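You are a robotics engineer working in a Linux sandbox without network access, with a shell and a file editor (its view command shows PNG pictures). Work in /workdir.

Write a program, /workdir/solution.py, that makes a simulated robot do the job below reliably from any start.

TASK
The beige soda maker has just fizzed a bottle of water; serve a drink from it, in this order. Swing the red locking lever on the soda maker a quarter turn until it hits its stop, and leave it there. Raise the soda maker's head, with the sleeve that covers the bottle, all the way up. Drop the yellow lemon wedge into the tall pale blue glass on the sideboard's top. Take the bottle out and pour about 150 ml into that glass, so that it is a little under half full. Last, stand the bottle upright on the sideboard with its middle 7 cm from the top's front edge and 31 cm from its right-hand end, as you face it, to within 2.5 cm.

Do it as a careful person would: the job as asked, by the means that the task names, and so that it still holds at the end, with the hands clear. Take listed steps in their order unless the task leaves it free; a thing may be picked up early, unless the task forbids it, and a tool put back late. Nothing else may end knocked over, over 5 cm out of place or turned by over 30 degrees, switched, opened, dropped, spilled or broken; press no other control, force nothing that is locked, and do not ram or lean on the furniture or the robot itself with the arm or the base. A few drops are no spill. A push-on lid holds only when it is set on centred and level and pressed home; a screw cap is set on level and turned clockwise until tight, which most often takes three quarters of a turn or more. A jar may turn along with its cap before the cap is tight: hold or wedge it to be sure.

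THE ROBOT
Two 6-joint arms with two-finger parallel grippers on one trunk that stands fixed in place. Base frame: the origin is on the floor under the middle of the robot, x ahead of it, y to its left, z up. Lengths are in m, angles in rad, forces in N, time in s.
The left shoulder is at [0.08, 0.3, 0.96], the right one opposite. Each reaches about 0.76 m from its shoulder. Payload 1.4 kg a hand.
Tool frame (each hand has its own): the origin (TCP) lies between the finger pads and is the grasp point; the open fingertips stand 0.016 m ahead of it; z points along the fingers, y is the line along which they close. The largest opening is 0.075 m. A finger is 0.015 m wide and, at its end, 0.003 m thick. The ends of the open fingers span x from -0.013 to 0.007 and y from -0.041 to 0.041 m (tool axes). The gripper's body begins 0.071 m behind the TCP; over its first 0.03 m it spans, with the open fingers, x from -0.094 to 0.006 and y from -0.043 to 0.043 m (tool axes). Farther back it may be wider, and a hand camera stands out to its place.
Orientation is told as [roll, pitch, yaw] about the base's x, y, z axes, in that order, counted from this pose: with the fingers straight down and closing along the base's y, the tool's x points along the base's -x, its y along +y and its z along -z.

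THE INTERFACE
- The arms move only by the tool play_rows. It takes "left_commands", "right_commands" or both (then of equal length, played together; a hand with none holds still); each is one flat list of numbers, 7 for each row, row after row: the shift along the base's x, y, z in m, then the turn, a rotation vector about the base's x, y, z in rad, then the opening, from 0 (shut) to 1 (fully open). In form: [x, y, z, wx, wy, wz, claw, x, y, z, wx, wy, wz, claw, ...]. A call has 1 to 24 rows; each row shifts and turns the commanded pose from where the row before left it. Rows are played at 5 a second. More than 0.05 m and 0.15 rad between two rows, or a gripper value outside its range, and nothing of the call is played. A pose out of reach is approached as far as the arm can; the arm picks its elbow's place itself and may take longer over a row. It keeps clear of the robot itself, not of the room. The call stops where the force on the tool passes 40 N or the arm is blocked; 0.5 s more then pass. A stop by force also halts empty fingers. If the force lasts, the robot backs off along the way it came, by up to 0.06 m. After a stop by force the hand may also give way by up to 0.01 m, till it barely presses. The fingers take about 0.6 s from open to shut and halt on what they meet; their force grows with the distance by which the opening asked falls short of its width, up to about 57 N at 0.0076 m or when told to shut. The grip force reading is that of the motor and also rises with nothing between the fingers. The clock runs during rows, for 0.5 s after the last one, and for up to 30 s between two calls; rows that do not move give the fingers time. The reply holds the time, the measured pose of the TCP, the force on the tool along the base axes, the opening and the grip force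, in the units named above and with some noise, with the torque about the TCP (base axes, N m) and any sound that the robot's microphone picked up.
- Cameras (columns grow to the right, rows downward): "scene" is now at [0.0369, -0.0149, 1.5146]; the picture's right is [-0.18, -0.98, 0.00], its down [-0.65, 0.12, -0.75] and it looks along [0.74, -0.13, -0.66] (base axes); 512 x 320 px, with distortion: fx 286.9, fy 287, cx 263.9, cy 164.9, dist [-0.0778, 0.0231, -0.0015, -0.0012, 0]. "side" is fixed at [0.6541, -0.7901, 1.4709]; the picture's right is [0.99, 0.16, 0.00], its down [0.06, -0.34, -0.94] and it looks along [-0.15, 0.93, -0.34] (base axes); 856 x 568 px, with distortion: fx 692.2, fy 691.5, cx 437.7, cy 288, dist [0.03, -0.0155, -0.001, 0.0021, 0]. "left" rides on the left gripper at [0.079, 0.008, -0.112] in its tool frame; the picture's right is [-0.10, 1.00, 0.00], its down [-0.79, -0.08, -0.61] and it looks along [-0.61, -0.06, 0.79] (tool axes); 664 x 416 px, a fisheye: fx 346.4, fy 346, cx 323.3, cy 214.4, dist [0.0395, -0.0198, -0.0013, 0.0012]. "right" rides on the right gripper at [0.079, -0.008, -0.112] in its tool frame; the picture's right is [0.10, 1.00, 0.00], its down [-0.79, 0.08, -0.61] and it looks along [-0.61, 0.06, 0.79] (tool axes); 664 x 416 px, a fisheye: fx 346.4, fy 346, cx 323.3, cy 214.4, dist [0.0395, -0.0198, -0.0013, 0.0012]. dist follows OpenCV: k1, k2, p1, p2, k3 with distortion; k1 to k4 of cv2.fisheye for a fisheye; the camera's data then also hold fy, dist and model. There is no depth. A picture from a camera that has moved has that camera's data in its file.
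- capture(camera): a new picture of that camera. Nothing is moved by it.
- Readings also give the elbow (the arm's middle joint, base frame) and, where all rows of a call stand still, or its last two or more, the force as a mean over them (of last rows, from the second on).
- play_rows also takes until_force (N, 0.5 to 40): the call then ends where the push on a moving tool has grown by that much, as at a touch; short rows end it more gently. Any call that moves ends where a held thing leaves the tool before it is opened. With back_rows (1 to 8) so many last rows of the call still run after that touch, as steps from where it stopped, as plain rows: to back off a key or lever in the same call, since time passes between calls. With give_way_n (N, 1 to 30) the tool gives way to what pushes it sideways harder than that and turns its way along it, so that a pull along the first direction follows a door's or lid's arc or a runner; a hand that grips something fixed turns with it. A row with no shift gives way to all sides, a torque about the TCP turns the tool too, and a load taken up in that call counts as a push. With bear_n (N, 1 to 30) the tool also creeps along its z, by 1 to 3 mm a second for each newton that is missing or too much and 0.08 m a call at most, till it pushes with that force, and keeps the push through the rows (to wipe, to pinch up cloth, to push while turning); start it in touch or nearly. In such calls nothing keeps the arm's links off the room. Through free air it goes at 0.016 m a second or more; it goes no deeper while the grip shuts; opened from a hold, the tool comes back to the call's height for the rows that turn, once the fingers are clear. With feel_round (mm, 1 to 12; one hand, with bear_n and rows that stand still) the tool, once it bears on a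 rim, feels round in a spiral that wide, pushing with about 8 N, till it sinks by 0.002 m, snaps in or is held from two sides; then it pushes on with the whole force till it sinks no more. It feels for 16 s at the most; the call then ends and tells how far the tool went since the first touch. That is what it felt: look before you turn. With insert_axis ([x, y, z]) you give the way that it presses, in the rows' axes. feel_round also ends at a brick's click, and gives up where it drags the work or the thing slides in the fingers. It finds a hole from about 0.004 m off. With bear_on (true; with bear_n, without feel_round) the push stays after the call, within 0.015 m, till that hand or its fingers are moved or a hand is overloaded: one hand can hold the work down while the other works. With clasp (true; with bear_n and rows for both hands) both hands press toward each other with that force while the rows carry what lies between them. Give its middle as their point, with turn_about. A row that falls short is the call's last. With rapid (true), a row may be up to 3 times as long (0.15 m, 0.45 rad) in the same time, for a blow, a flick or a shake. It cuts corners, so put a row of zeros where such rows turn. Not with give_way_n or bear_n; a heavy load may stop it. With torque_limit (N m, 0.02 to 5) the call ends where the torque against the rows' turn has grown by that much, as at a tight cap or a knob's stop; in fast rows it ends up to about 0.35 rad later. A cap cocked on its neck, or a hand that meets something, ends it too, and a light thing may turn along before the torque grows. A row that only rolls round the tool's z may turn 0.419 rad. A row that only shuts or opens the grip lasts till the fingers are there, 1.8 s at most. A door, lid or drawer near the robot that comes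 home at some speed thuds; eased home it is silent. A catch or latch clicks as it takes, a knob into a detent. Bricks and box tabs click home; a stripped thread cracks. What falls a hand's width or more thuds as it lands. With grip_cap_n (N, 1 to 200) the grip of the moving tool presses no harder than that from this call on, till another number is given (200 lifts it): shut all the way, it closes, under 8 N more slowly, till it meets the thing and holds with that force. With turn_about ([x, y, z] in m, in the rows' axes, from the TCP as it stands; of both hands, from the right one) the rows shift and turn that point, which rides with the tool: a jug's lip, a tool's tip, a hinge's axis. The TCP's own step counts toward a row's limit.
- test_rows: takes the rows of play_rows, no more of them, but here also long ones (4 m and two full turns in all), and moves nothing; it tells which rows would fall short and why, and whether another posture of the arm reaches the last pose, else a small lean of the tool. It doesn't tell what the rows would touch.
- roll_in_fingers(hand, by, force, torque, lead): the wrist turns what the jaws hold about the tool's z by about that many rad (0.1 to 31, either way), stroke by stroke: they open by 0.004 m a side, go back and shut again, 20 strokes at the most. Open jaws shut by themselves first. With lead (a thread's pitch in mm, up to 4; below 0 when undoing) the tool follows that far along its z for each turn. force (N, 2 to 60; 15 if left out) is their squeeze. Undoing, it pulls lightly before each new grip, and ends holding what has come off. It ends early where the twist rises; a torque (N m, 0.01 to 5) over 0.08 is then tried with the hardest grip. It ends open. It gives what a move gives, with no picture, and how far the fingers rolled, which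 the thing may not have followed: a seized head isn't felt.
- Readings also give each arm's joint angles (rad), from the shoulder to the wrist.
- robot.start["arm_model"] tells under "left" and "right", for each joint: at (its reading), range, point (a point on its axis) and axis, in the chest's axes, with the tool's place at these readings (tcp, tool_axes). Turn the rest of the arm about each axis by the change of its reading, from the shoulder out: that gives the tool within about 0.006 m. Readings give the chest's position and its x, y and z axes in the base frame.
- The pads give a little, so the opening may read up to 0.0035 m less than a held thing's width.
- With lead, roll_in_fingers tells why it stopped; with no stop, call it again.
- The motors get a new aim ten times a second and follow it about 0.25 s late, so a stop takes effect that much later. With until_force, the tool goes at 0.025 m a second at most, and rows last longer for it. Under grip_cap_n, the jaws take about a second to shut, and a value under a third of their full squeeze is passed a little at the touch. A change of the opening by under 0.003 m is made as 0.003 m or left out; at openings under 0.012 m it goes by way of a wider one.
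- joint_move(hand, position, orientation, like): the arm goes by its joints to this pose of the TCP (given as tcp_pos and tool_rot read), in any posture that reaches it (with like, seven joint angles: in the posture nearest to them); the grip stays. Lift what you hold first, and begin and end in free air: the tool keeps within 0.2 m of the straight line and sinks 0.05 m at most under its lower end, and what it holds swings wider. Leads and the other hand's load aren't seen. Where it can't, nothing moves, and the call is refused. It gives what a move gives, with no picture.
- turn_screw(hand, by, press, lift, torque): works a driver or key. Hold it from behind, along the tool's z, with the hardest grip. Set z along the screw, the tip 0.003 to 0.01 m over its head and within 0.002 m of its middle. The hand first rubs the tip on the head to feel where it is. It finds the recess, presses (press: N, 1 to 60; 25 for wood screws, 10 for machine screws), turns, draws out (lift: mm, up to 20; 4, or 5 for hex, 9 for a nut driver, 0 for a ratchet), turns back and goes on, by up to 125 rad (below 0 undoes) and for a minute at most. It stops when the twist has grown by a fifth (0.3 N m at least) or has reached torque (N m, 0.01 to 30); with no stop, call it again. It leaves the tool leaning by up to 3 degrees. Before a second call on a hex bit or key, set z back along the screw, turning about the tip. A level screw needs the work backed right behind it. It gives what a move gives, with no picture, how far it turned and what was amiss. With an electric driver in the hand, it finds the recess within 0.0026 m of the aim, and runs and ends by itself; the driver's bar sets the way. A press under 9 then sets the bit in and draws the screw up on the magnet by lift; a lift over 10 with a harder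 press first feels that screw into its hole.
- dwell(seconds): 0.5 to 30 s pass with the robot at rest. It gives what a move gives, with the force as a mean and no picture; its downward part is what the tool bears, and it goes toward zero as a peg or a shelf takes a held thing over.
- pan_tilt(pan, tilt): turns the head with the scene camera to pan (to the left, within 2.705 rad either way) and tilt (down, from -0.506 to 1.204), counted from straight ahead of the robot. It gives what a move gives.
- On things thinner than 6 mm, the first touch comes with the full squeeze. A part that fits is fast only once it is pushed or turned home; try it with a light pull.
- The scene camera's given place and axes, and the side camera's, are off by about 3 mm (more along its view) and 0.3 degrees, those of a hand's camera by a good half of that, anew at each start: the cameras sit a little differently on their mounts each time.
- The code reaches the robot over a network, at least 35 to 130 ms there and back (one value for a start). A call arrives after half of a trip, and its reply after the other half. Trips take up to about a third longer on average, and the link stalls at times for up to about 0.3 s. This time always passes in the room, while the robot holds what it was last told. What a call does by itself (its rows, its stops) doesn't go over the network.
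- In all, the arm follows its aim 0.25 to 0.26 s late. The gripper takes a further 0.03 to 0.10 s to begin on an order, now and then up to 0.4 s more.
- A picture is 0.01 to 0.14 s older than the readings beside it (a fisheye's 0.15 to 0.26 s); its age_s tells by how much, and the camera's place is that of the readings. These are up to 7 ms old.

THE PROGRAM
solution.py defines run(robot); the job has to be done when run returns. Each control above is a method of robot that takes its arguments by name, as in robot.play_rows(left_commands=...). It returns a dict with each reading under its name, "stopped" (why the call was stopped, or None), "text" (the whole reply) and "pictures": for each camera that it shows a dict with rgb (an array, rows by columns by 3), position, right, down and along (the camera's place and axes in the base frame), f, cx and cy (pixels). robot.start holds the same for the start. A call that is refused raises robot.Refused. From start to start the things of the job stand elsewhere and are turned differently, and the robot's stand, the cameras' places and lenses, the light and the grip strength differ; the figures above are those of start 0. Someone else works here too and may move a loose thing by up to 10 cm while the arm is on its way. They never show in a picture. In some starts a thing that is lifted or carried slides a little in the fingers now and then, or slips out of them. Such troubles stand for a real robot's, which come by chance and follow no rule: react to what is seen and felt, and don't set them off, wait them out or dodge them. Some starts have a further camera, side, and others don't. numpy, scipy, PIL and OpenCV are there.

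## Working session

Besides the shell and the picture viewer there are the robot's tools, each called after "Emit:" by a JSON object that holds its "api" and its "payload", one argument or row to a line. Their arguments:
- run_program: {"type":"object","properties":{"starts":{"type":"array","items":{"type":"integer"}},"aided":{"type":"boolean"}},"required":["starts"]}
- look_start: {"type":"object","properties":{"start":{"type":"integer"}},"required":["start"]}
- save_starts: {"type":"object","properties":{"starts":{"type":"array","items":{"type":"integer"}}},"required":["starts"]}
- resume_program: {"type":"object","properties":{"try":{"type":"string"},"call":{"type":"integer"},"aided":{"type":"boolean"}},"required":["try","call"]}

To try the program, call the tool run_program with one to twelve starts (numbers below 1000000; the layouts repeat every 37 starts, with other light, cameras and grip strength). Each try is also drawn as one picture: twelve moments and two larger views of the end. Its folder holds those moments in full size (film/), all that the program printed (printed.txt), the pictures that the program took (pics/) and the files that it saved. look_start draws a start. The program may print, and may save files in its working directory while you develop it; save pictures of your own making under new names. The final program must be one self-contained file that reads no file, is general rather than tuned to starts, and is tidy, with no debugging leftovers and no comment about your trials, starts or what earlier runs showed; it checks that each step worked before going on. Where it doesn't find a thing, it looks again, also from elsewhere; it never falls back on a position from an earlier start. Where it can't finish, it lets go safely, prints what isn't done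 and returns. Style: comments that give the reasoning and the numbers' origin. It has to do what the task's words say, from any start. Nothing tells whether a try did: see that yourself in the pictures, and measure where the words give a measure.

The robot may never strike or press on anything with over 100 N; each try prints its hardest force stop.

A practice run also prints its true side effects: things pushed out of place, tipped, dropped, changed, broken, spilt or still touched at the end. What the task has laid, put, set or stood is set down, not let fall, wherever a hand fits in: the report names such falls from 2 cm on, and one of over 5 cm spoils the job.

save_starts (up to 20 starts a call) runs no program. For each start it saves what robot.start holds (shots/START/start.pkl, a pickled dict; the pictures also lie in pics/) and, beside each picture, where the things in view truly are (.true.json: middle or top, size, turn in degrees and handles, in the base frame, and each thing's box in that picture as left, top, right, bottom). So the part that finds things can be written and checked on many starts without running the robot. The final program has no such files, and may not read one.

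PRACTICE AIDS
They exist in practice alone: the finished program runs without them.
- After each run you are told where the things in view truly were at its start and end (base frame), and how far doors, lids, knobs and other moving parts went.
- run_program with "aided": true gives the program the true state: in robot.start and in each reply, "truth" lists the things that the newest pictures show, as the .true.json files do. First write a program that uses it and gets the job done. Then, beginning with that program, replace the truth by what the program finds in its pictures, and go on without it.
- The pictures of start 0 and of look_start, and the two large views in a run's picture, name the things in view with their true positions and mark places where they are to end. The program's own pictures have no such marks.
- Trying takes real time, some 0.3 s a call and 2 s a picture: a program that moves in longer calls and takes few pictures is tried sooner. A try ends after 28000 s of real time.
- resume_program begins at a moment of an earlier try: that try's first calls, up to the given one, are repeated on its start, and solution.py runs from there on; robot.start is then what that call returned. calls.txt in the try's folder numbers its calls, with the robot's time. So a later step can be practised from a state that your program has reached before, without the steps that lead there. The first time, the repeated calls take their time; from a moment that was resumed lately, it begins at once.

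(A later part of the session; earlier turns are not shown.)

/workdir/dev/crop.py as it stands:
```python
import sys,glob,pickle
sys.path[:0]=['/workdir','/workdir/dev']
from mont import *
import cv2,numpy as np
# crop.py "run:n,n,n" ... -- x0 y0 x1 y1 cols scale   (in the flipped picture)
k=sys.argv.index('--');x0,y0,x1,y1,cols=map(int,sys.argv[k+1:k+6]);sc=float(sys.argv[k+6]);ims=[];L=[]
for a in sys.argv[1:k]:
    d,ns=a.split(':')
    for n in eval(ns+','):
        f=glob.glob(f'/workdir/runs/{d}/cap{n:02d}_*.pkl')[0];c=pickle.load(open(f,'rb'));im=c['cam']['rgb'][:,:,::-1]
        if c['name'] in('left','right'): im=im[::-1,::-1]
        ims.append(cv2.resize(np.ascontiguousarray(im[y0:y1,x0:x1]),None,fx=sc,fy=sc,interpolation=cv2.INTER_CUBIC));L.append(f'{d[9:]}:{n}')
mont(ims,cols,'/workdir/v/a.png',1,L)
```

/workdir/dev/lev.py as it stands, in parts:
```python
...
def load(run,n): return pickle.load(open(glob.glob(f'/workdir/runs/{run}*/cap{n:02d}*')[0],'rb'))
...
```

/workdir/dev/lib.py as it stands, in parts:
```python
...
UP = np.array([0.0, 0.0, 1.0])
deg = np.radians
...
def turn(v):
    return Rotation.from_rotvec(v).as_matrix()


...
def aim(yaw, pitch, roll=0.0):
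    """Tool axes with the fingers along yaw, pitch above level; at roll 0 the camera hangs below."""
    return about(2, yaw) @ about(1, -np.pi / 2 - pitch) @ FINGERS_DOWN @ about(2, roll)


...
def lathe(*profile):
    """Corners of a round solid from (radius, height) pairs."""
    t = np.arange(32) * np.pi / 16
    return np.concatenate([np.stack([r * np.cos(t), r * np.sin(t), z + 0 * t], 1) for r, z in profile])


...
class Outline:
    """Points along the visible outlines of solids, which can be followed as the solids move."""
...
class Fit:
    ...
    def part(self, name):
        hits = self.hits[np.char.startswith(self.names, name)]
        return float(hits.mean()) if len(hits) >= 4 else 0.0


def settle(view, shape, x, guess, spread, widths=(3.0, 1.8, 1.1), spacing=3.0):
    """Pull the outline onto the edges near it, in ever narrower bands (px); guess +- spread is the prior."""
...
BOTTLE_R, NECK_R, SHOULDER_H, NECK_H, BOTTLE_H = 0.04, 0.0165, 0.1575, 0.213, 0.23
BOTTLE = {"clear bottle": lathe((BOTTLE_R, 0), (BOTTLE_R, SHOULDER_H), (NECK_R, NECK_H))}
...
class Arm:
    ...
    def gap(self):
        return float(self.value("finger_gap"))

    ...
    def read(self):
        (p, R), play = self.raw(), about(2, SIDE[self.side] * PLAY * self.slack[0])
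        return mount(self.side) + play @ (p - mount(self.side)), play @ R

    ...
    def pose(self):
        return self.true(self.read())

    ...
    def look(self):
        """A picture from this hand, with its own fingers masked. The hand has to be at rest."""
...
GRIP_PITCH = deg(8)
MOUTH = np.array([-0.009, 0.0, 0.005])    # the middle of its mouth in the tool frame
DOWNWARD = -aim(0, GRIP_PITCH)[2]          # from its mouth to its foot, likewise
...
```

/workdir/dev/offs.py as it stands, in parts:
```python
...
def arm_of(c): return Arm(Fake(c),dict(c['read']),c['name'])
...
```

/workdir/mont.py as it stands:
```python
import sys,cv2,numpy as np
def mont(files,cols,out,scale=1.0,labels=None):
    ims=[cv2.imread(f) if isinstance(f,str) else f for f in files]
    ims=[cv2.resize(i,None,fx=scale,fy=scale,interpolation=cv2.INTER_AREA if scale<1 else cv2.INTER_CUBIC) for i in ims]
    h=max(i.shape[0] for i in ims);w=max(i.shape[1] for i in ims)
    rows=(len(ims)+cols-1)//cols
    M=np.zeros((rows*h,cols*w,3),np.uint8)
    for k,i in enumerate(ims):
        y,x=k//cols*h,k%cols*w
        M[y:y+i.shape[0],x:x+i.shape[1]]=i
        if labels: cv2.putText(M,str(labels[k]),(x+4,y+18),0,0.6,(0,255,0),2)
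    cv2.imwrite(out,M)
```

```bash
cd /workdir/dev; python3 t_held.py 039_start14 039_start0 039_start1 039_start23 039_start5 2>&1 | cut -c1-170; cd ..; grep -hE "set_gap 0.000 -> 0.03" runs/03*/log.txt | cut -c1-100
```

```text
expected centre [105.   0. -11.]
14 30 fix centre in tool [111.   5.   3.] tilt 72 hand pitch -1.2 level offset [   2. -105.  -39.] gap 0.0347
14 31 watch centre in tool [113.   3.  -1.] tilt 84 hand pitch 0.8 level offset [  -1. -112.  -12.] gap 0.0347
14 35 watch centre in tool [109.   5.  -1.] tilt 89 hand pitch -0.0 level offset [  -1. -109.   -4.] gap 0.0346
14 39 watch centre in tool [109.   4.   0.] tilt 93 hand pitch 0.1 level offset [   0. -109.    4.] gap 0.0346
14 41 fix centre in tool [124.  -2. -11.] tilt 1 hand pitch 7.4 level offset [   5.   -2. -124.] gap 0.0344
14 42 fix centre in tool [123.  -2. -11.] tilt 1 hand pitch 8.4 level offset [   7.   -3. -123.] gap 0.0344
14 51 fix centre in tool [104.   0. -12.] tilt 4 hand pitch 4.2 level offset [  -5.    1. -105.] gap 0.0372
14 52 fix centre in tool [104.  -4. -11.] tilt 1 hand pitch 6.7 level offset [   2.   -4. -105.] gap 0.0372
0 29 fix centre in tool [106.  -1.  -7.] tilt 71 hand pitch -1.1 level offset [  -8. -101.  -32.] gap 0.0354
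0 30 watch centre in tool [107.  -0.  -8.] tilt 84 hand pitch 0.6 level offset [  -8. -107.  -10.] gap 0.0354
0 34 watch centre in tool [105.  -0.  -7.] tilt 88 hand pitch 0.3 level offset [  -7. -105.   -1.] gap 0.0354
0 38 watch centre in tool [107.   1.  -8.] tilt 92 hand pitch 0.9 level offset [  -8. -107.    5.] gap 0.0354
0 40 fix centre in tool [102.   1.  -9.] tilt 0 hand pitch 9.0 level offset [   7.   -0. -102.] gap 0.0351
0 41 fix centre in tool [103.   0. -11.] tilt 1 hand pitch 8.2 level offset [   4.    0. -104.] gap 0.0351
1 26 fix centre in tool [103.  -1.  -6.] tilt 71 hand pitch -0.7 level offset [ -6. -98. -31.] gap 0.0351
1 27 watch centre in tool [106.   1.  -9.] tilt 84 hand pitch 0.6 level offset [  -9. -105.  -10.] gap 0.0351
1 31 watch centre in tool [104.   1.  -9.] tilt 89 hand pitch 0.8 level offset [  -9. -104.   -1.] gap 0.0351
1 35 watch centre in tool [106.   3. -10.] tilt 91 hand pitch 2.1 level offset [ -10. -106.    2.] gap 0.0351
1 38 fix centre in tool [110.  -6. -12.] tilt 1 hand pitch 7.5 level offset [   3.   -7. -111.] gap 0.0345
1 39 fix centre in tool [111.  -2. -15.] tilt 1 hand pitch 8.6 level offset [   2.   -3. -112.] gap 0.0345
23 26 fix centre in tool [104.  -2. -10.] tilt 72 hand pitch 0.3 level offset [-10. -99. -31.] gap 0.0358
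23 27 watch centre in tool [105.  -0. -11.] tilt 86 hand pitch -1.0 level offset [ -11. -105.   -8.] gap 0.0358
23 31 watch centre in tool [105.  -0. -11.] tilt 90 hand pitch -1.0 level offset [ -10. -105.    0.] gap 0.0358
23 35 watch centre in tool [104.   0. -10.] tilt 84 hand pitch 2.2 level offset [ -10. -103.  -10.] gap 0.0358
23 36 fix centre in tool [104.  -7. -11.] tilt 1 hand pitch 6.9 level offset [   1.   -7. -105.] gap 0.0358
23 37 fix centre in tool [106.  -7. -13.] tilt 1 hand pitch 6.6 level offset [  -0.   -7. -107.] gap 0.0358
5 26 fix centre in tool [106.   0. -11.] tilt 71 hand pitch -0.8 level offset [ -11. -100.  -34.] gap 0.036
5 27 watch centre in tool [106.   3. -10.] tilt 84 hand pitch 0.9 level offset [ -10. -106.  -14.] gap 0.036
5 31 watch centre in tool [107.   3. -12.] tilt 89 hand pitch 0.5 level offset [ -12. -107.   -4.] gap 0.036
5 35 watch centre in tool [106.   4. -11.] tilt 91 hand pitch 1.5 level offset [ -11. -106.   -0.] gap 0.0357
5 37 fix centre in tool [108.  -4.  -8.] tilt 1 hand pitch 7.6 level offset [   6.   -5. -109.] gap 0.0357
5 38 fix centre in tool [111.  -4.  -8.] tilt 2 hand pitch 8.3 level offset [   8.   -4. -111.] gap 0.0357
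[88 158s w478]     set_gap 0.000 -> 0.0354 F 57.5 miss [ 0 -1 -2]
[161 223s w933]     set_gap 0.000 -> 0.0360 F 52.6 miss [ 2 -1 -1]
[79 128s w376]     set_gap 0.000 -> 0.0351 F 54.4 miss [-1 -2 -1]
[170 203s w1036]     set_gap 0.000 -> 0.0345 F 56.0 miss [ 1  0 -3]
[72 122s w344]     set_gap 0.000 -> 0.0351 F 55.9 miss [-1  0  0]
[138 184s w927]     set_gap 0.000 -> 0.0348 F 55.7 miss [ 0 -1  1]
[86 138s w426]     set_gap 0.000 -> 0.0353 F 52.6 miss [-1  1  0]
[157 201s w882]     set_gap 0.000 -> 0.0349 F 52.5 miss [-1 -2 -1]
[83 145s w437]     set_gap 0.000 -> 0.0347 F 52.8 miss [0 0 2]
[75 129s w359]     set_gap 0.000 -> 0.0358 F 57.5 miss [-1  2  0]
[140 193s w676]     set_gap 0.000 -> 0.0354 F 58.3 miss [-1  0 -1]
[84 152s w460]     set_gap 0.000 -> 0.0354 F 56.8 miss [ 1 -1 -3]
[79 130s w390]     set_gap 0.000 -> 0.0360 F 55.5 miss [ 0  0 -1]
[77 119s w369]     set_gap 0.000 -> 0.0393 F 52.8 miss [0 1 3]
[88 138s w423]     set_gap 0.000 -> 0.0371 F 53.0 miss [-1  0 -1]
[151 197s w926]     set_gap 0.000 -> 0.0354 F 53.2 miss [-1  0  0]
[167 218s w999]     set_gap 0.000 -> 0.0372 F 53.0 miss [-1  0  1]
[73 126s w346]     set_gap 0.000 -> 0.0362 F 58.3 miss [ 0  1 -1]
[73 124s w353]     set_gap 0.000 -> 0.0360 F 55.0 miss [-2  2 -2]
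```

```bash
cd /workdir/dev; python3 - <<'E'
import subprocess
E
python3 crop.py 039_start14:30,35,41,52 039_start1:38 039_start0:40 -- 0 0 664 416 3 0.8
```

```text
(no output)
```

View /workdir/v/a.png

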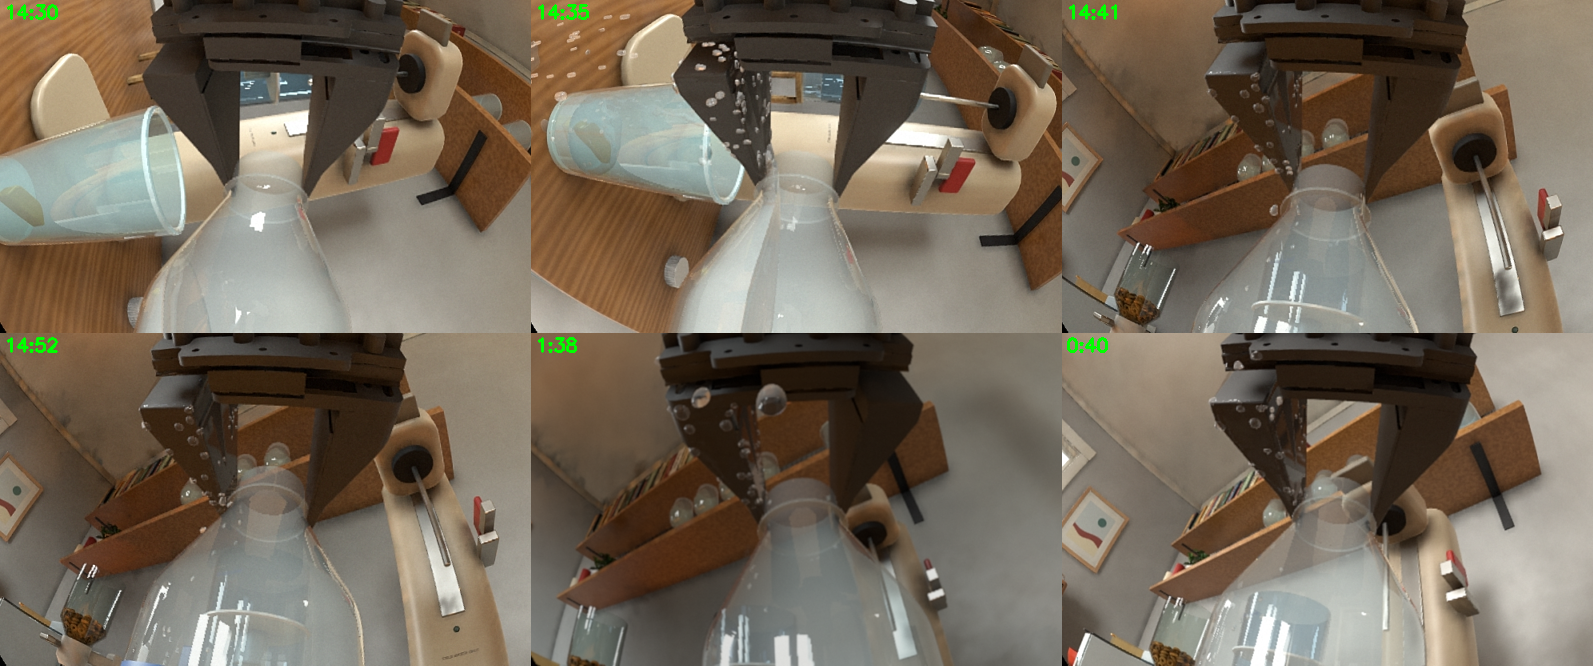

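```bash
cd /workdir/dev; cat > t_held2.py <<'E'
import sys;sys.path[:0]=['/workdir','/workdir/dev']
from offs import *
from mont import mont
import re
RING=float(sys.argv[1]),float(sys.argv[2])
SOL={**BOTTLE,"clear ring":lathe((RING[0],RING[1]-0.0005),(RING[0],RING[1]+0.0005)),"clear neck":lathe((NECK_R,NECK_H),(NECK_R,BOTTLE_H))}
def held(pose,x):
    p,R=pose
    B=R@turn(np.r_[0,x[3],x[4]])@aim(0,GRIP_PITCH).T
    return {k:p+R@(MOUTH+x[:3])+(s-BOTTLE_H*UP)@B.T for k,s in SOL.items()}
ims=[];L=[]
for s in sys.argv[3:]:
    d='/workdir/runs/'+s
    tot={int(m[1]):(np.array(m[2].split(),float)/1000,deg(np.array(m[3].split(),float))) for m in re.finditer(r'learn . cap (\d+) moved \[.*?\] total \[(.*?)\] \[(.*?)\]',open(d+'/log.txt').read())}
    m=re.search(r'find_glass \[(.*?)\] true \[(.*?)\]',open(d+'/log.txt').read());bias=(np.array(m[1].split(),float)-np.array(m[2].split(),float))*[1,1,0]/1000
    k=0
    for f in sorted(glob.glob(d+'/cap*_left_*.pkl')+glob.glob(d+'/cap*_right_*.pkl')):
        c=pickle.load(open(f,'rb'));n=int(re.search(r'cap(\d+)',f)[1])
        a=arm_of(c)
        if n not in tot or not 0.027<a.gap()<0.04: continue
        if c['tag']=='watch_glass':
            k+=1
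            if k%8!=1: continue
        p,R=a.read();p,R=p+tot[n][0]-bias,turn(tot[n][1])@R
        b=c['T']['soda bottle'];loc=(np.array(b['centre'])-p)@R
        v=a.look();pose=a.pose()
        g=[np.array([dx,0,0,ty,0]) for dx in (0,0.006,0.012,0.018) for ty in (0,-0.1,0.1)]
        fits=[settle(v,lambda x:held(pose,x),x,x*[1,0,0,0,0],np.array([0.01,0.001,0.003,0.1,0.05]),(5.0,3.0,1.8,1.1)) for x in g]
        fit=max(fits,key=lambda f:f.score);x=fit.x
        cen=MOUTH+x[:3]+0.115*turn(np.r_[0,x[3],x[4]])@DOWNWARD
        print(s[9:],n,c['tag'][:5],'true',(loc*1000).round(),'fit',(cen*1000).round(),'x',(x[:3]*1000).round(1),np.degrees(x[3:]).round(1),'score %.2f ring %.2f neck %.2f'%(fit.score,fit.part('clear ring'),fit.part('clear neck')),len(fit.hits),'gap',a.gap())
        im=cv2.resize(v.rgb[:,:,::-1],None,fx=2,fy=2,interpolation=cv2.INTER_CUBIC)
        for u,q in Outline(v,held(pose,x),5).pixels: cv2.circle(im,(int(u*2+.5),int(q*2+.5)),1,(0,255,0),-1)
        ims.append(im[::-1,::-1][300:,300:1000].copy());L.append(f'{s[9:]}:{n}')
mont(ims[:8],4,'/workdir/v/a.png',0.6,L)
E
python3 t_held2.py 0.0195 0.213 039_start14 039_start1
```

```text
14 30 fix true [111.   5.   3.] fit [110.   5.  -0.] x [3.9 1.6 1.5] [-4.5  1.8] score 0.47 ring 0.32 neck 0.33 252 gap 0.0347
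14 31 watch true [113.   3.  -1.] fit [114.   5.  -5.] x [ 8.5  1.  -4.4] [-5.3  1.8] score 0.45 ring 0.45 neck 0.34 260 gap 0.0347
14 39 watch true [109.   4.   0.] fit [109.   6.   3.] x [2.9 0.7 2.2] [-5.8  2.8] score 0.48 ring 0.32 neck 0.34 250 gap 0.0346
14 41 fix true [124.  -2. -11.] fit [123.   3. -10.] x [17.3  1.4 -3.1] [-2.1  0.7] score 0.55 ring 0.55 neck 0.46 293 gap 0.0344
14 42 fix true [123.  -2. -11.] fit [122.   3. -10.] x [16.8  1.3 -3.2] [-2.1  0.7] score 0.54 ring 0.56 neck 0.48 293 gap 0.0344
14 51 fix true [104.   0. -12.] fit [103.   3. -12.] x [-1.9  1.6 -2.7] [-0.9  0.6] score 0.52 ring 0.33 neck 0.44 266 gap 0.0372
14 52 fix true [104.  -4. -11.] fit [103.   2. -12.] x [-2.   1.6 -2.7] [-0.9  0.4] score 0.49 ring 0.30 neck 0.39 267 gap 0.0372
1 26 fix true [103.  -1.  -6.] fit [104.   1.  -5.] x [-1.9 -0.5 -1.7] [-3.7  1. ] score 0.44 ring 0.25 neck 0.33 247 gap 0.0351
1 27 watch true [106.   1.  -9.] fit [103.   2.  -6.] x [-2.8  1.1  0.2] [-2.3  0.3] score 0.48 ring 0.34 neck 0.34 247 gap 0.0351
1 35 watch true [106.   3. -10.] fit [102.   2.  -7.] x [-3.1  1.2 -0.5] [-2.4  0.4] score 0.51 ring 0.36 neck 0.33 246 gap 0.0351
1 38 fix true [110.  -6. -12.] fit [108.   1. -11.] x [ 3.2  0.5 -1.8] [-0.7  0.1] score 0.51 ring 0.33 neck 0.46 248 gap 0.0345
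1 39 fix true [111.  -2. -15.] fit [109.   0. -12.] x [ 4.4  0.5 -2.2] [-0.7 -0.1] score 0.50 ring 0.32 neck 0.43 253 gap 0.0345
```

View /workdir/v/a.png

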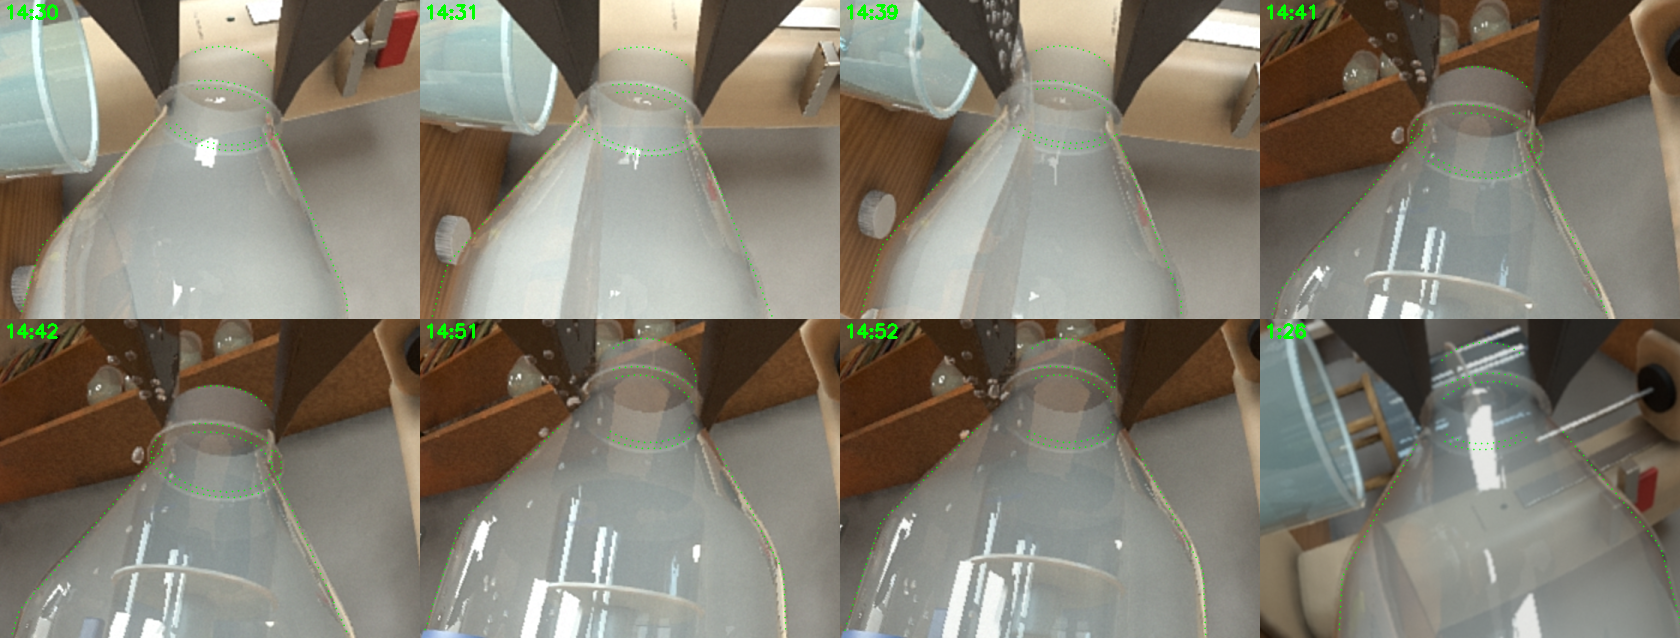

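```bash
cd /workdir; python3 - <<'E'
import pickle,glob
c=pickle.load(open(sorted(glob.glob('runs/039_start0/cap*'))[-1],'rb'))
for k in ('tall glass','soda bottle','goal of soda bottle'): print(k,c['T'].get(k))
print(list(c['T']))
E
ls runs/039_start0 | grep -v cap; cat runs/039_start0/printed.txt; for s in 0 1 23 5; do grep -E "watch_glass|tilt_to" runs/039_start$s/log.txt | sed -E 's/ w[0-9]+\]/]/; s/  +/ /g; s/miss.*bottle/b/; s/cap [0-9]+//; s/watch_glass/W/; s/tilt_to/T/; s/\[[0-9]+ /[/' | tr '\n' ' '; echo; cat runs/039_start$s/printed.txt | tail -2; done
```

```text
tall glass {'name': 'tall glass', 'centre': [0.708, -0.077, 0.925], 'size': [0.072, 0.07, 0.13], 'yaw': 60.0, 'tilt': 0, 'foot_top_z': [0.86, 0.99]}
soda bottle {'name': 'soda bottle', 'centre': [0.514, 0.073, 0.975], 'size': [0.08, 0.08, 0.23], 'yaw': 178.0, 'tilt': 0, 'foot_top_z': [0.86, 1.09]}
goal of soda bottle None
['soda maker catch', 'soda maker head', 'lemon wedge', 'tall glass', 'soda bottle', 'sideboard', 'filter spigot', 'linen cupboard drawer', 'water filter', 'dispenser knob', 'fizz button', 'soda maker', 'cereal dispenser', 'filter reservoir', 'lid', 'ice button']
calls.txt
film
film.png
log.txt
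pics
printed.txt
raw.txt
solution.py
states.pkl
swing27<64> swing46<90> squee71<90> lift_105 serve139 pour_184 put_b203 | seen 163 ml, bottle 399 -> 234 w943
[164s] T 30.0 b 29 [165s] T 55.0 b 54 [166s] T 72.4 b 71 [167s] T 79.4 b 79 [169s] T 84.4 b 84 [169s] W None  [170s] T 85.9 b 86 [170s] W None  [170s] T 87.4 b 87 [170s] W None  [172s] T 88.1 b 88 [172s] W None  [173s] T 88.8 b 88 [173s] W None  [174s] T 89.5 b 90 [174s] W None  [175s] T 90.2 b 90 [175s] W 101  [176s] T 90.8 b 92 [176s] W 125  [177s] T 90.8 b 92 [177s] W 151  [178s] T 82.8 b 84 [179s] W 163  [181s] T 55.0 b 54 [182s] T 30.0 b 28 [184s] T 0.0 b 2 
swing27<64> swing46<90> squee71<90> lift_105 serve139 pour_184 put_b203 | seen 163 ml, bottle 399 -> 234 w943
[142s] T 30.0 b 29 [143s] T 55.0 b 54 [144s] T 72.6 b 71 [146s] T 79.6 b 79 [147s] T 84.6 b 84 [147s] W None  [148s] T 86.1 b 86 [148s] W None  [149s] T 87.6 b 88 [149s] W None  [150s] T 88.3 b 88 [150s] W None  [151s] T 89.0 b 89 [151s] W None  [152s] T 89.7 b 90 [152s] W 83  [153s] T 90.3 b 91 [153s] W 106  [154s] T 90.3 b 91 [154s] W 129  [155s] T 90.3 b 91 [155s] W 141  [156s] T 90.3 b 91 [156s] W 148  [158s] T 82.3 b 83 [159s] W 160  [161s] T 55.0 b 54 [162s] T 30.0 b 29 [164s] T 0.0 b 2 
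swing28<88> squee48<90> lift_80 serve116 pour_164 put_b182 | seen 160 ml, bottle 392 -> 222 w908
[139s] T 30.0 b 29 [140s] T 55.0 b 55 [141s] T 72.3 b 72 [143s] T 79.3 b 80 [144s] T 84.3 b 85 [144s] W None  [145s] T 85.8 b 86 [145s] W None  [146s] T 87.3 b 88 [146s] W None  [147s] T 88.0 b 89 [147s] W None  [148s] T 88.7 b 90 [148s] W None  [149s] T 89.4 b 91 [149s] W None  [150s] T 90.1 b 92 [150s] W 131  [152s] T 90.1 b 92 [152s] W 153  [153s] T 82.1 b 84 [154s] W 165  [156s] T 55.0 b 54 [157s] T 30.0 b 29 [159s] T 0.0 b 2 
swing23<90> squee43<90> lift_75 serve112 pour_159 put_b180 | seen 165 ml, bottle 401 -> 234 w816
[137s] T 30.0 b 29 [138s] T 55.0 b 54 [139s] T 72.1 b 71 [140s] T 79.1 b 79 [142s] T 84.1 b 84 [142s] W None  [143s] T 85.6 b 86 [143s] W None  [144s] T 87.1 b 87 [144s] W None  [145s] T 87.8 b 88 [145s] W None  [146s] T 88.5 b 89 [146s] W 99  [147s] T 89.1 b 90 [147s] W 73  [148s] T 89.7 b 90 [148s] W 97  [149s] T 90.3 b 91 [149s] W 119  [150s] T 90.3 b 91 [150s] W 142  [151s] T 82.3 b 84 [152s] W 153  [155s] T 55.0 b 54 [156s] T 30.0 b 29 [157s] T 0.0 b 2 
Not done: stand the bottle in its place. Reason: no hand gets at the bottle.
swing23<90> squee42<90> lift_74 serve110 pour_157 put_bottle_in_place!(the bottle isn't to be seen) put_bottle_in_place!(no hand gets at the bottle) put_bottle_in_place!(no hand gets at the bottle) put_bottle_in_place!(no hand gets at the bottle) | seen 153 ml, bottle 409 -> None w1047
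```

```bash
cd /workdir/dev; for a in "0.0195 0.215" "0.0195 0.217" "0.0205 0.215" "0.0185 0.215" "0.019 0.216"; do echo $a $(python3 t_held2.py $a 039_start14 039_start0 039_start23 | awk '{for(i=1;i<=NF;i++) if($i=="ring") {s+=$(i+1);t+=$(i-1);n++}} END{print s/n,t/n}'); done;  python3 t_held2.py 0.0195 0.215 039_start14 039_start0 039_start23 039_start5
```

```text
0.0195 0.215 0.388235 0.472353
0.0195 0.217 0.341765 0.448824
0.0205 0.215 0.366471 0.452353
0.0185 0.215 0.371176 0.476471
0.019 0.216 0.32 0.450588
14 30 fix true [111.   5.   3.] fit [118.   5. -10.] x [12.1  1.1 -7.8] [-4.5  1.7] score 0.45 ring 0.43 neck 0.32 269 gap 0.0347
14 31 watch true [113.   3.  -1.] fit [118.   4.  -9.] x [12.   0.6 -8.1] [-5.1  1.9] score 0.45 ring 0.49 neck 0.32 266 gap 0.0347
14 39 watch true [109.   4.   0.] fit [117.   5.  -8.] x [11.3  0.5 -6.8] [-4.9  2. ] score 0.44 ring 0.40 neck 0.28 264 gap 0.0346
14 41 fix true [124.  -2. -11.] fit [127.   2. -16.] x [21.7  1.5 -8.7] [-2.   0.3] score 0.52 ring 0.53 neck 0.51 300 gap 0.0344
14 42 fix true [123.  -2. -11.] fit [126.   2. -16.] x [21.2  1.4 -8.9] [-1.8  0.4] score 0.51 ring 0.54 neck 0.53 299 gap 0.0344
14 51 fix true [104.   0. -12.] fit [102.   3. -13.] x [-1.8  0.2  2.1] [2.2 1.4] score 0.48 ring 0.46 neck 0.33 261 gap 0.0372
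14 52 fix true [104.  -4. -11.] fit [103.   3. -13.] x [-1.6 -0.   1.8] [1.9 1.4] score 0.46 ring 0.45 neck 0.27 261 gap 0.0372
0 29 fix true [106.  -1.  -7.] fit [108.   1.  -8.] x [ 2.6  0.2 -2.5] [-2.6  0.6] score 0.39 ring 0.23 neck 0.35 242 gap 0.0354
0 30 watch true [107.  -0.  -8.] fit [108.   1.  -8.] x [ 2.1 -0.7 -2.1] [-2.5  0.7] score 0.48 ring 0.31 neck 0.43 241 gap 0.0354
0 38 watch true [107.   1.  -8.] fit [107.   1.  -9.] x [ 2.  -0.8 -1.9] [-2.1  0.7] score 0.48 ring 0.31 neck 0.36 242 gap 0.0354
0 40 fix true [102.   1.  -9.] fit [105.   1. -13.] x [1.1 0.6 6.4] [4.1 0.2] score 0.50 ring 0.53 neck 0.25 251 gap 0.0351
0 41 fix true [103.   0. -11.] fit [107.   1. -10.] x [ 1.7  0.1 -0.4] [-0.8  0.5] score 0.47 ring 0.24 neck 0.23 244 gap 0.0351
23 26 fix true [104.  -2. -10.] fit [104.  -1.  -8.] x [-1.6 -0.3 -1.7] [-2.6 -0.1] score 0.46 ring 0.34 neck 0.38 246 gap 0.0358
23 27 watch true [105.  -0. -11.] fit [101.   2.  -9.] x [-3.6 -0.3  1. ] [-0.5  0.9] score 0.48 ring 0.13 neck 0.25 246 gap 0.0358
23 35 watch true [104.   0. -10.] fit [102.  -1.  -4.] x [-3.8 -0.1  0.5] [-3.4 -0.5] score 0.44 ring 0.29 neck 0.34 241 gap 0.0358
23 36 fix true [104.  -7. -11.] fit [104.   1. -15.] x [-0.3  0.8  2.4] [ 3. -0.] score 0.53 ring 0.54 neck 0.31 250 gap 0.0358
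23 37 fix true [106.  -7. -13.] fit [106.   1. -15.] x [ 1.5  0.4 -0.7] [1.7 0.2] score 0.49 ring 0.38 neck 0.24 250 gap 0.0358
5 26 fix true [106.   0. -11.] fit [106.   5. -11.] x [ 1.3  0.  -0.4] [-0.2  2.5] score 0.44 ring 0.30 neck 0.34 252 gap 0.036
5 27 watch true [106.   3. -10.] fit [103.   3.   0.] x [-2.5  0.6  1.5] [-4.9  1.4] score 0.43 ring 0.23 neck 0.37 247 gap 0.036
5 35 watch true [106.   4. -11.] fit [103.   3.   1.] x [-2.4  0.9  1.3] [-5.1  1. ] score 0.42 ring 0.25 neck 0.31 242 gap 0.0357
5 37 fix true [108.  -4.  -8.] fit [105.   3.  -9.] x [ 0.3 -1.   1.8] [0.1 2.2] score 0.44 ring 0.36 neck 0.26 246 gap 0.0357
5 38 fix true [111.  -4.  -8.] fit [107.   3. -10.] x [1.7 0.3 1.1] [0.1 1.1] score 0.43 ring 0.40 neck 0.27 248 gap 0.0357
```

```bash
cd /workdir/dev; cat > t_held3.py <<'E'
import sys;sys.path[:0]=['/workdir','/workdir/dev']
from offs import *
import re
D=[]
for s in ['039_start14','039_start0','039_start23','039_start5','039_start1']:
    d='/workdir/runs/'+s
    tot={int(m[1]):(np.array(m[2].split(),float)/1000,deg(np.array(m[3].split(),float))) for m in re.finditer(r'learn . cap (\d+) moved \[.*?\] total \[(.*?)\] \[(.*?)\]',open(d+'/log.txt').read())}
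    m=re.search(r'find_glass \[(.*?)\] true \[(.*?)\]',open(d+'/log.txt').read());bias=(np.array(m[1].split(),float)-np.array(m[2].split(),float))*[1,1,0]/1000
    for f in sorted(glob.glob(d+'/cap*_left_*.pkl')+glob.glob(d+'/cap*_right_*.pkl')):
        c=pickle.load(open(f,'rb'));n=int(re.search(r'cap(\d+)',f)[1]);a=arm_of(c)
        if n not in tot or not 0.027<a.gap()<0.04 or c['tag']!='fix': continue
        p,R=a.read();p,R=p+tot[n][0]-bias,turn(tot[n][1])@R
        D.append((s,n,a.look(),a.pose(),(np.array(c['T']['soda bottle']['centre'])-p)@R))
def test(name,SOL,spread):
    def held(pose,x):
        p,R=pose;B=R@turn(np.r_[0,x[3],x[4]])@aim(0,GRIP_PITCH).T
        return {k:p+R@(MOUTH+x[:3])+(s-BOTTLE_H*UP)@B.T for k,s in SOL.items()}
    E=[];S=[];X=[]
    for s,n,v,pose,loc in D:
        g=[np.array([dx,0,0,ty,0]) for dx in (0,0.006,0.012,0.018) for ty in (0,-0.08)]
        fit=max([settle(v,lambda x:held(pose,x),x,x*[1,0,0,0,0],np.array(spread),(5.0,3.0,1.8,1.1)) for x in g],key=lambda f:f.score);x=fit.x
        E.append(MOUTH+x[:3]+0.115*turn(np.r_[0,x[3],x[4]])@DOWNWARD-loc);S.append(fit.score);X.append(x)
    E=np.array(E)*1000;X=np.array(X);print(name,'mean',E.mean(0),'sd',E.std(0),'score',np.mean(S).round(3),min(S).__round__(2),'| z',(X[:,2]*1000).round(),'slide',(X[:,0]*1000).round())
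ring=lambda r,h:{"clear ring":lathe((r,h-0.0005),(r,h+0.0005))}
neck={"clear neck":lathe((NECK_R,NECK_H),(NECK_R,BOTTLE_H))}
for sp in ([0.01,0.001,0.003,0.1,0.05],[0.01,0.001,0.001,0.05,0.03]):
    test('cone',BOTTLE,sp);test('cone+neck',{**BOTTLE,**neck},sp)
    for r,h in ((0.0195,0.213),(0.0195,0.214),(0.019,0.214),(0.02,0.2125)): test(f'ring {r} {h}',{**BOTTLE,**neck,**ring(r,h)},sp)
E
python3 t_held3.py
```

```text
cone mean [-1.7  3.9  1.6] sd [2.7 2.4 3.4] score 0.576 0.52 | z [ 3.  0.  1.  4.  2.  2.  3. -1. -1.  1.  1. -2.  1.  1. -1. -4. -4.] slide [ 7. 15. 14. -7. -4.  3. -1. -1.  1. -3. -3.  1.  0. -1. -2.  2.  4.]
cone+neck mean [-0.9  3.5  0.5] sd [2.3 3.2 4.2] score 0.513 0.42 | z [ 1. -2. -2.  2.  0. -3.  2. -1. -2.  2. -3. -1. -2. -1. -2. -2. -2.] slide [ 5. 16. 16. -2. -2.  2. -1.  1. -2. -0. -0.  1. -1. -1. -2.  3.  4.]
ring 0.0195 0.213 mean [-0.7  3.8  0.6] sd [2.6 2.6 2.6] score 0.466 0.36 | z [-2. -3. -3.  2.  2. -2.  0. -0. -2. -0. -3. -1.  1.  0. -2. -2. -2.] slide [ 7. 17. 17. -3. -3.  3.  1.  1. -2. -1.  0.  1. -1. -1. -2.  3.  4.]
ring 0.0195 0.214 mean [-0.1  3.7  0.4] sd [2.5 2.7 3.2] score 0.466 0.37 | z [-1. -9. -2.  1.  0. -2.  5. -1. -1.  1. -3. -1.  1.  3. -2. -4. -4.] slide [ 7. 22. 16. -0. -2.  2.  1.  1. -2. -0. -0.  1.  0. -1. -2.  5.  6.]
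ring 0.019 0.214 mean [-0.1  3.6 -0. ] sd [2.6 2.6 3.2] score 0.456 0.37 | z [-1. -9. -8.  1.  1. -2.  5. -1. -1.  1. -3. -1.  1.  2. -2. -2. -3.] slide [ 7. 22. 20. -1. -2.  2.  1.  1. -3. -0. -0.  1. -0. -1. -2.  3.  5.]
ring 0.02 0.2125 mean [-1.1  3.9  1. ] sd [2.3 2.7 2.5] score 0.477 0.37 | z [ 1. -2. -2.  1.  2. -2.  1. -1. -0. -1. -3. -1.  0. -1. -2. -2. -2.] slide [ 4. 17. 16. -3. -4.  2. -0.  1. -3. -1. -1.  1. -1. -1. -2.  3.  5.]
cone mean [-1.1  3.7  1. ] sd [2.9 2.5 2.8] score 0.57 0.49 | z [ 1.  0.  0.  0. -0.  1.  1.  1. -0.  0.  0. -1.  0.  0. -0.  0. -0.] slide [ 8. 16. 15.  1. -2.  3. -0.  1.  1. -3. -3.  1. -1. -1. -2.  1.  5.]
cone+neck mean [-1.1  3.8  1.3] sd [2.3 2.5 2.8] score 0.502 0.42 | z [-1. -1. -1.  1.  0.  0.  1. -0. -1.  0. -0. -1.  0. -0. -1. -1. -1.] slide [ 6. 16. 15. -2. -2.  0. -0.  1. -3.  0. -3.  1.  3. -1. -2.  3.  4.]
ring 0.0195 0.213 mean [-1.   3.8  0.5] sd [2.5 2.6 2.8] score 0.462 0.36 | z [ 1. -2. -2.  1.  0. -1. -0. -0. -0. -0. -2. -1.  1.  0. -1. -1. -2.] slide [ 5. 17. 16. -2. -2.  2.  1.  1. -3. -0. -1.  1. -0. -1. -2.  3.  4.]
ring 0.0195 0.214 mean [-0.4  3.6  0.6] sd [2.4 2.8 3.2] score 0.453 0.37 | z [ 0. -1. -1.  0.  0.  1.  1. -0. -0.  1. -1. -0.  1.  0. -1. -1. -1.] slide [ 8. 16. 15. -0. -0.  3.  2.  1. -3.  0. -1.  1.  1.  1. -2.  3.  5.]
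ring 0.019 0.214 mean [-0.7  3.7  0.7] sd [2.5 2.7 3.1] score 0.449 0.34 | z [ 0. -1. -1.  0. -0. -0.  1. -0. -0.  0. -1. -0.  1.  1. -1. -1. -2.] slide [ 7. 15. 15. -0.  0.  1.  2.  1. -3. -0. -1.  1.  0.  0. -3.  3.  4.]
ring 0.02 0.2125 mean [-1.5  3.9  1. ] sd [2.4 2.7 2.7] score 0.469 0.36 | z [ 1. -1. -1.  0.  1. -1.  1. -0. -0. -0. -1. -1.  0. -0. -0. -1. -2.] slide [ 4. 16. 16. -4. -3.  2.  0.  1. -3. -1. -2.  1. -1. -1. -2.  3.  4.]
```

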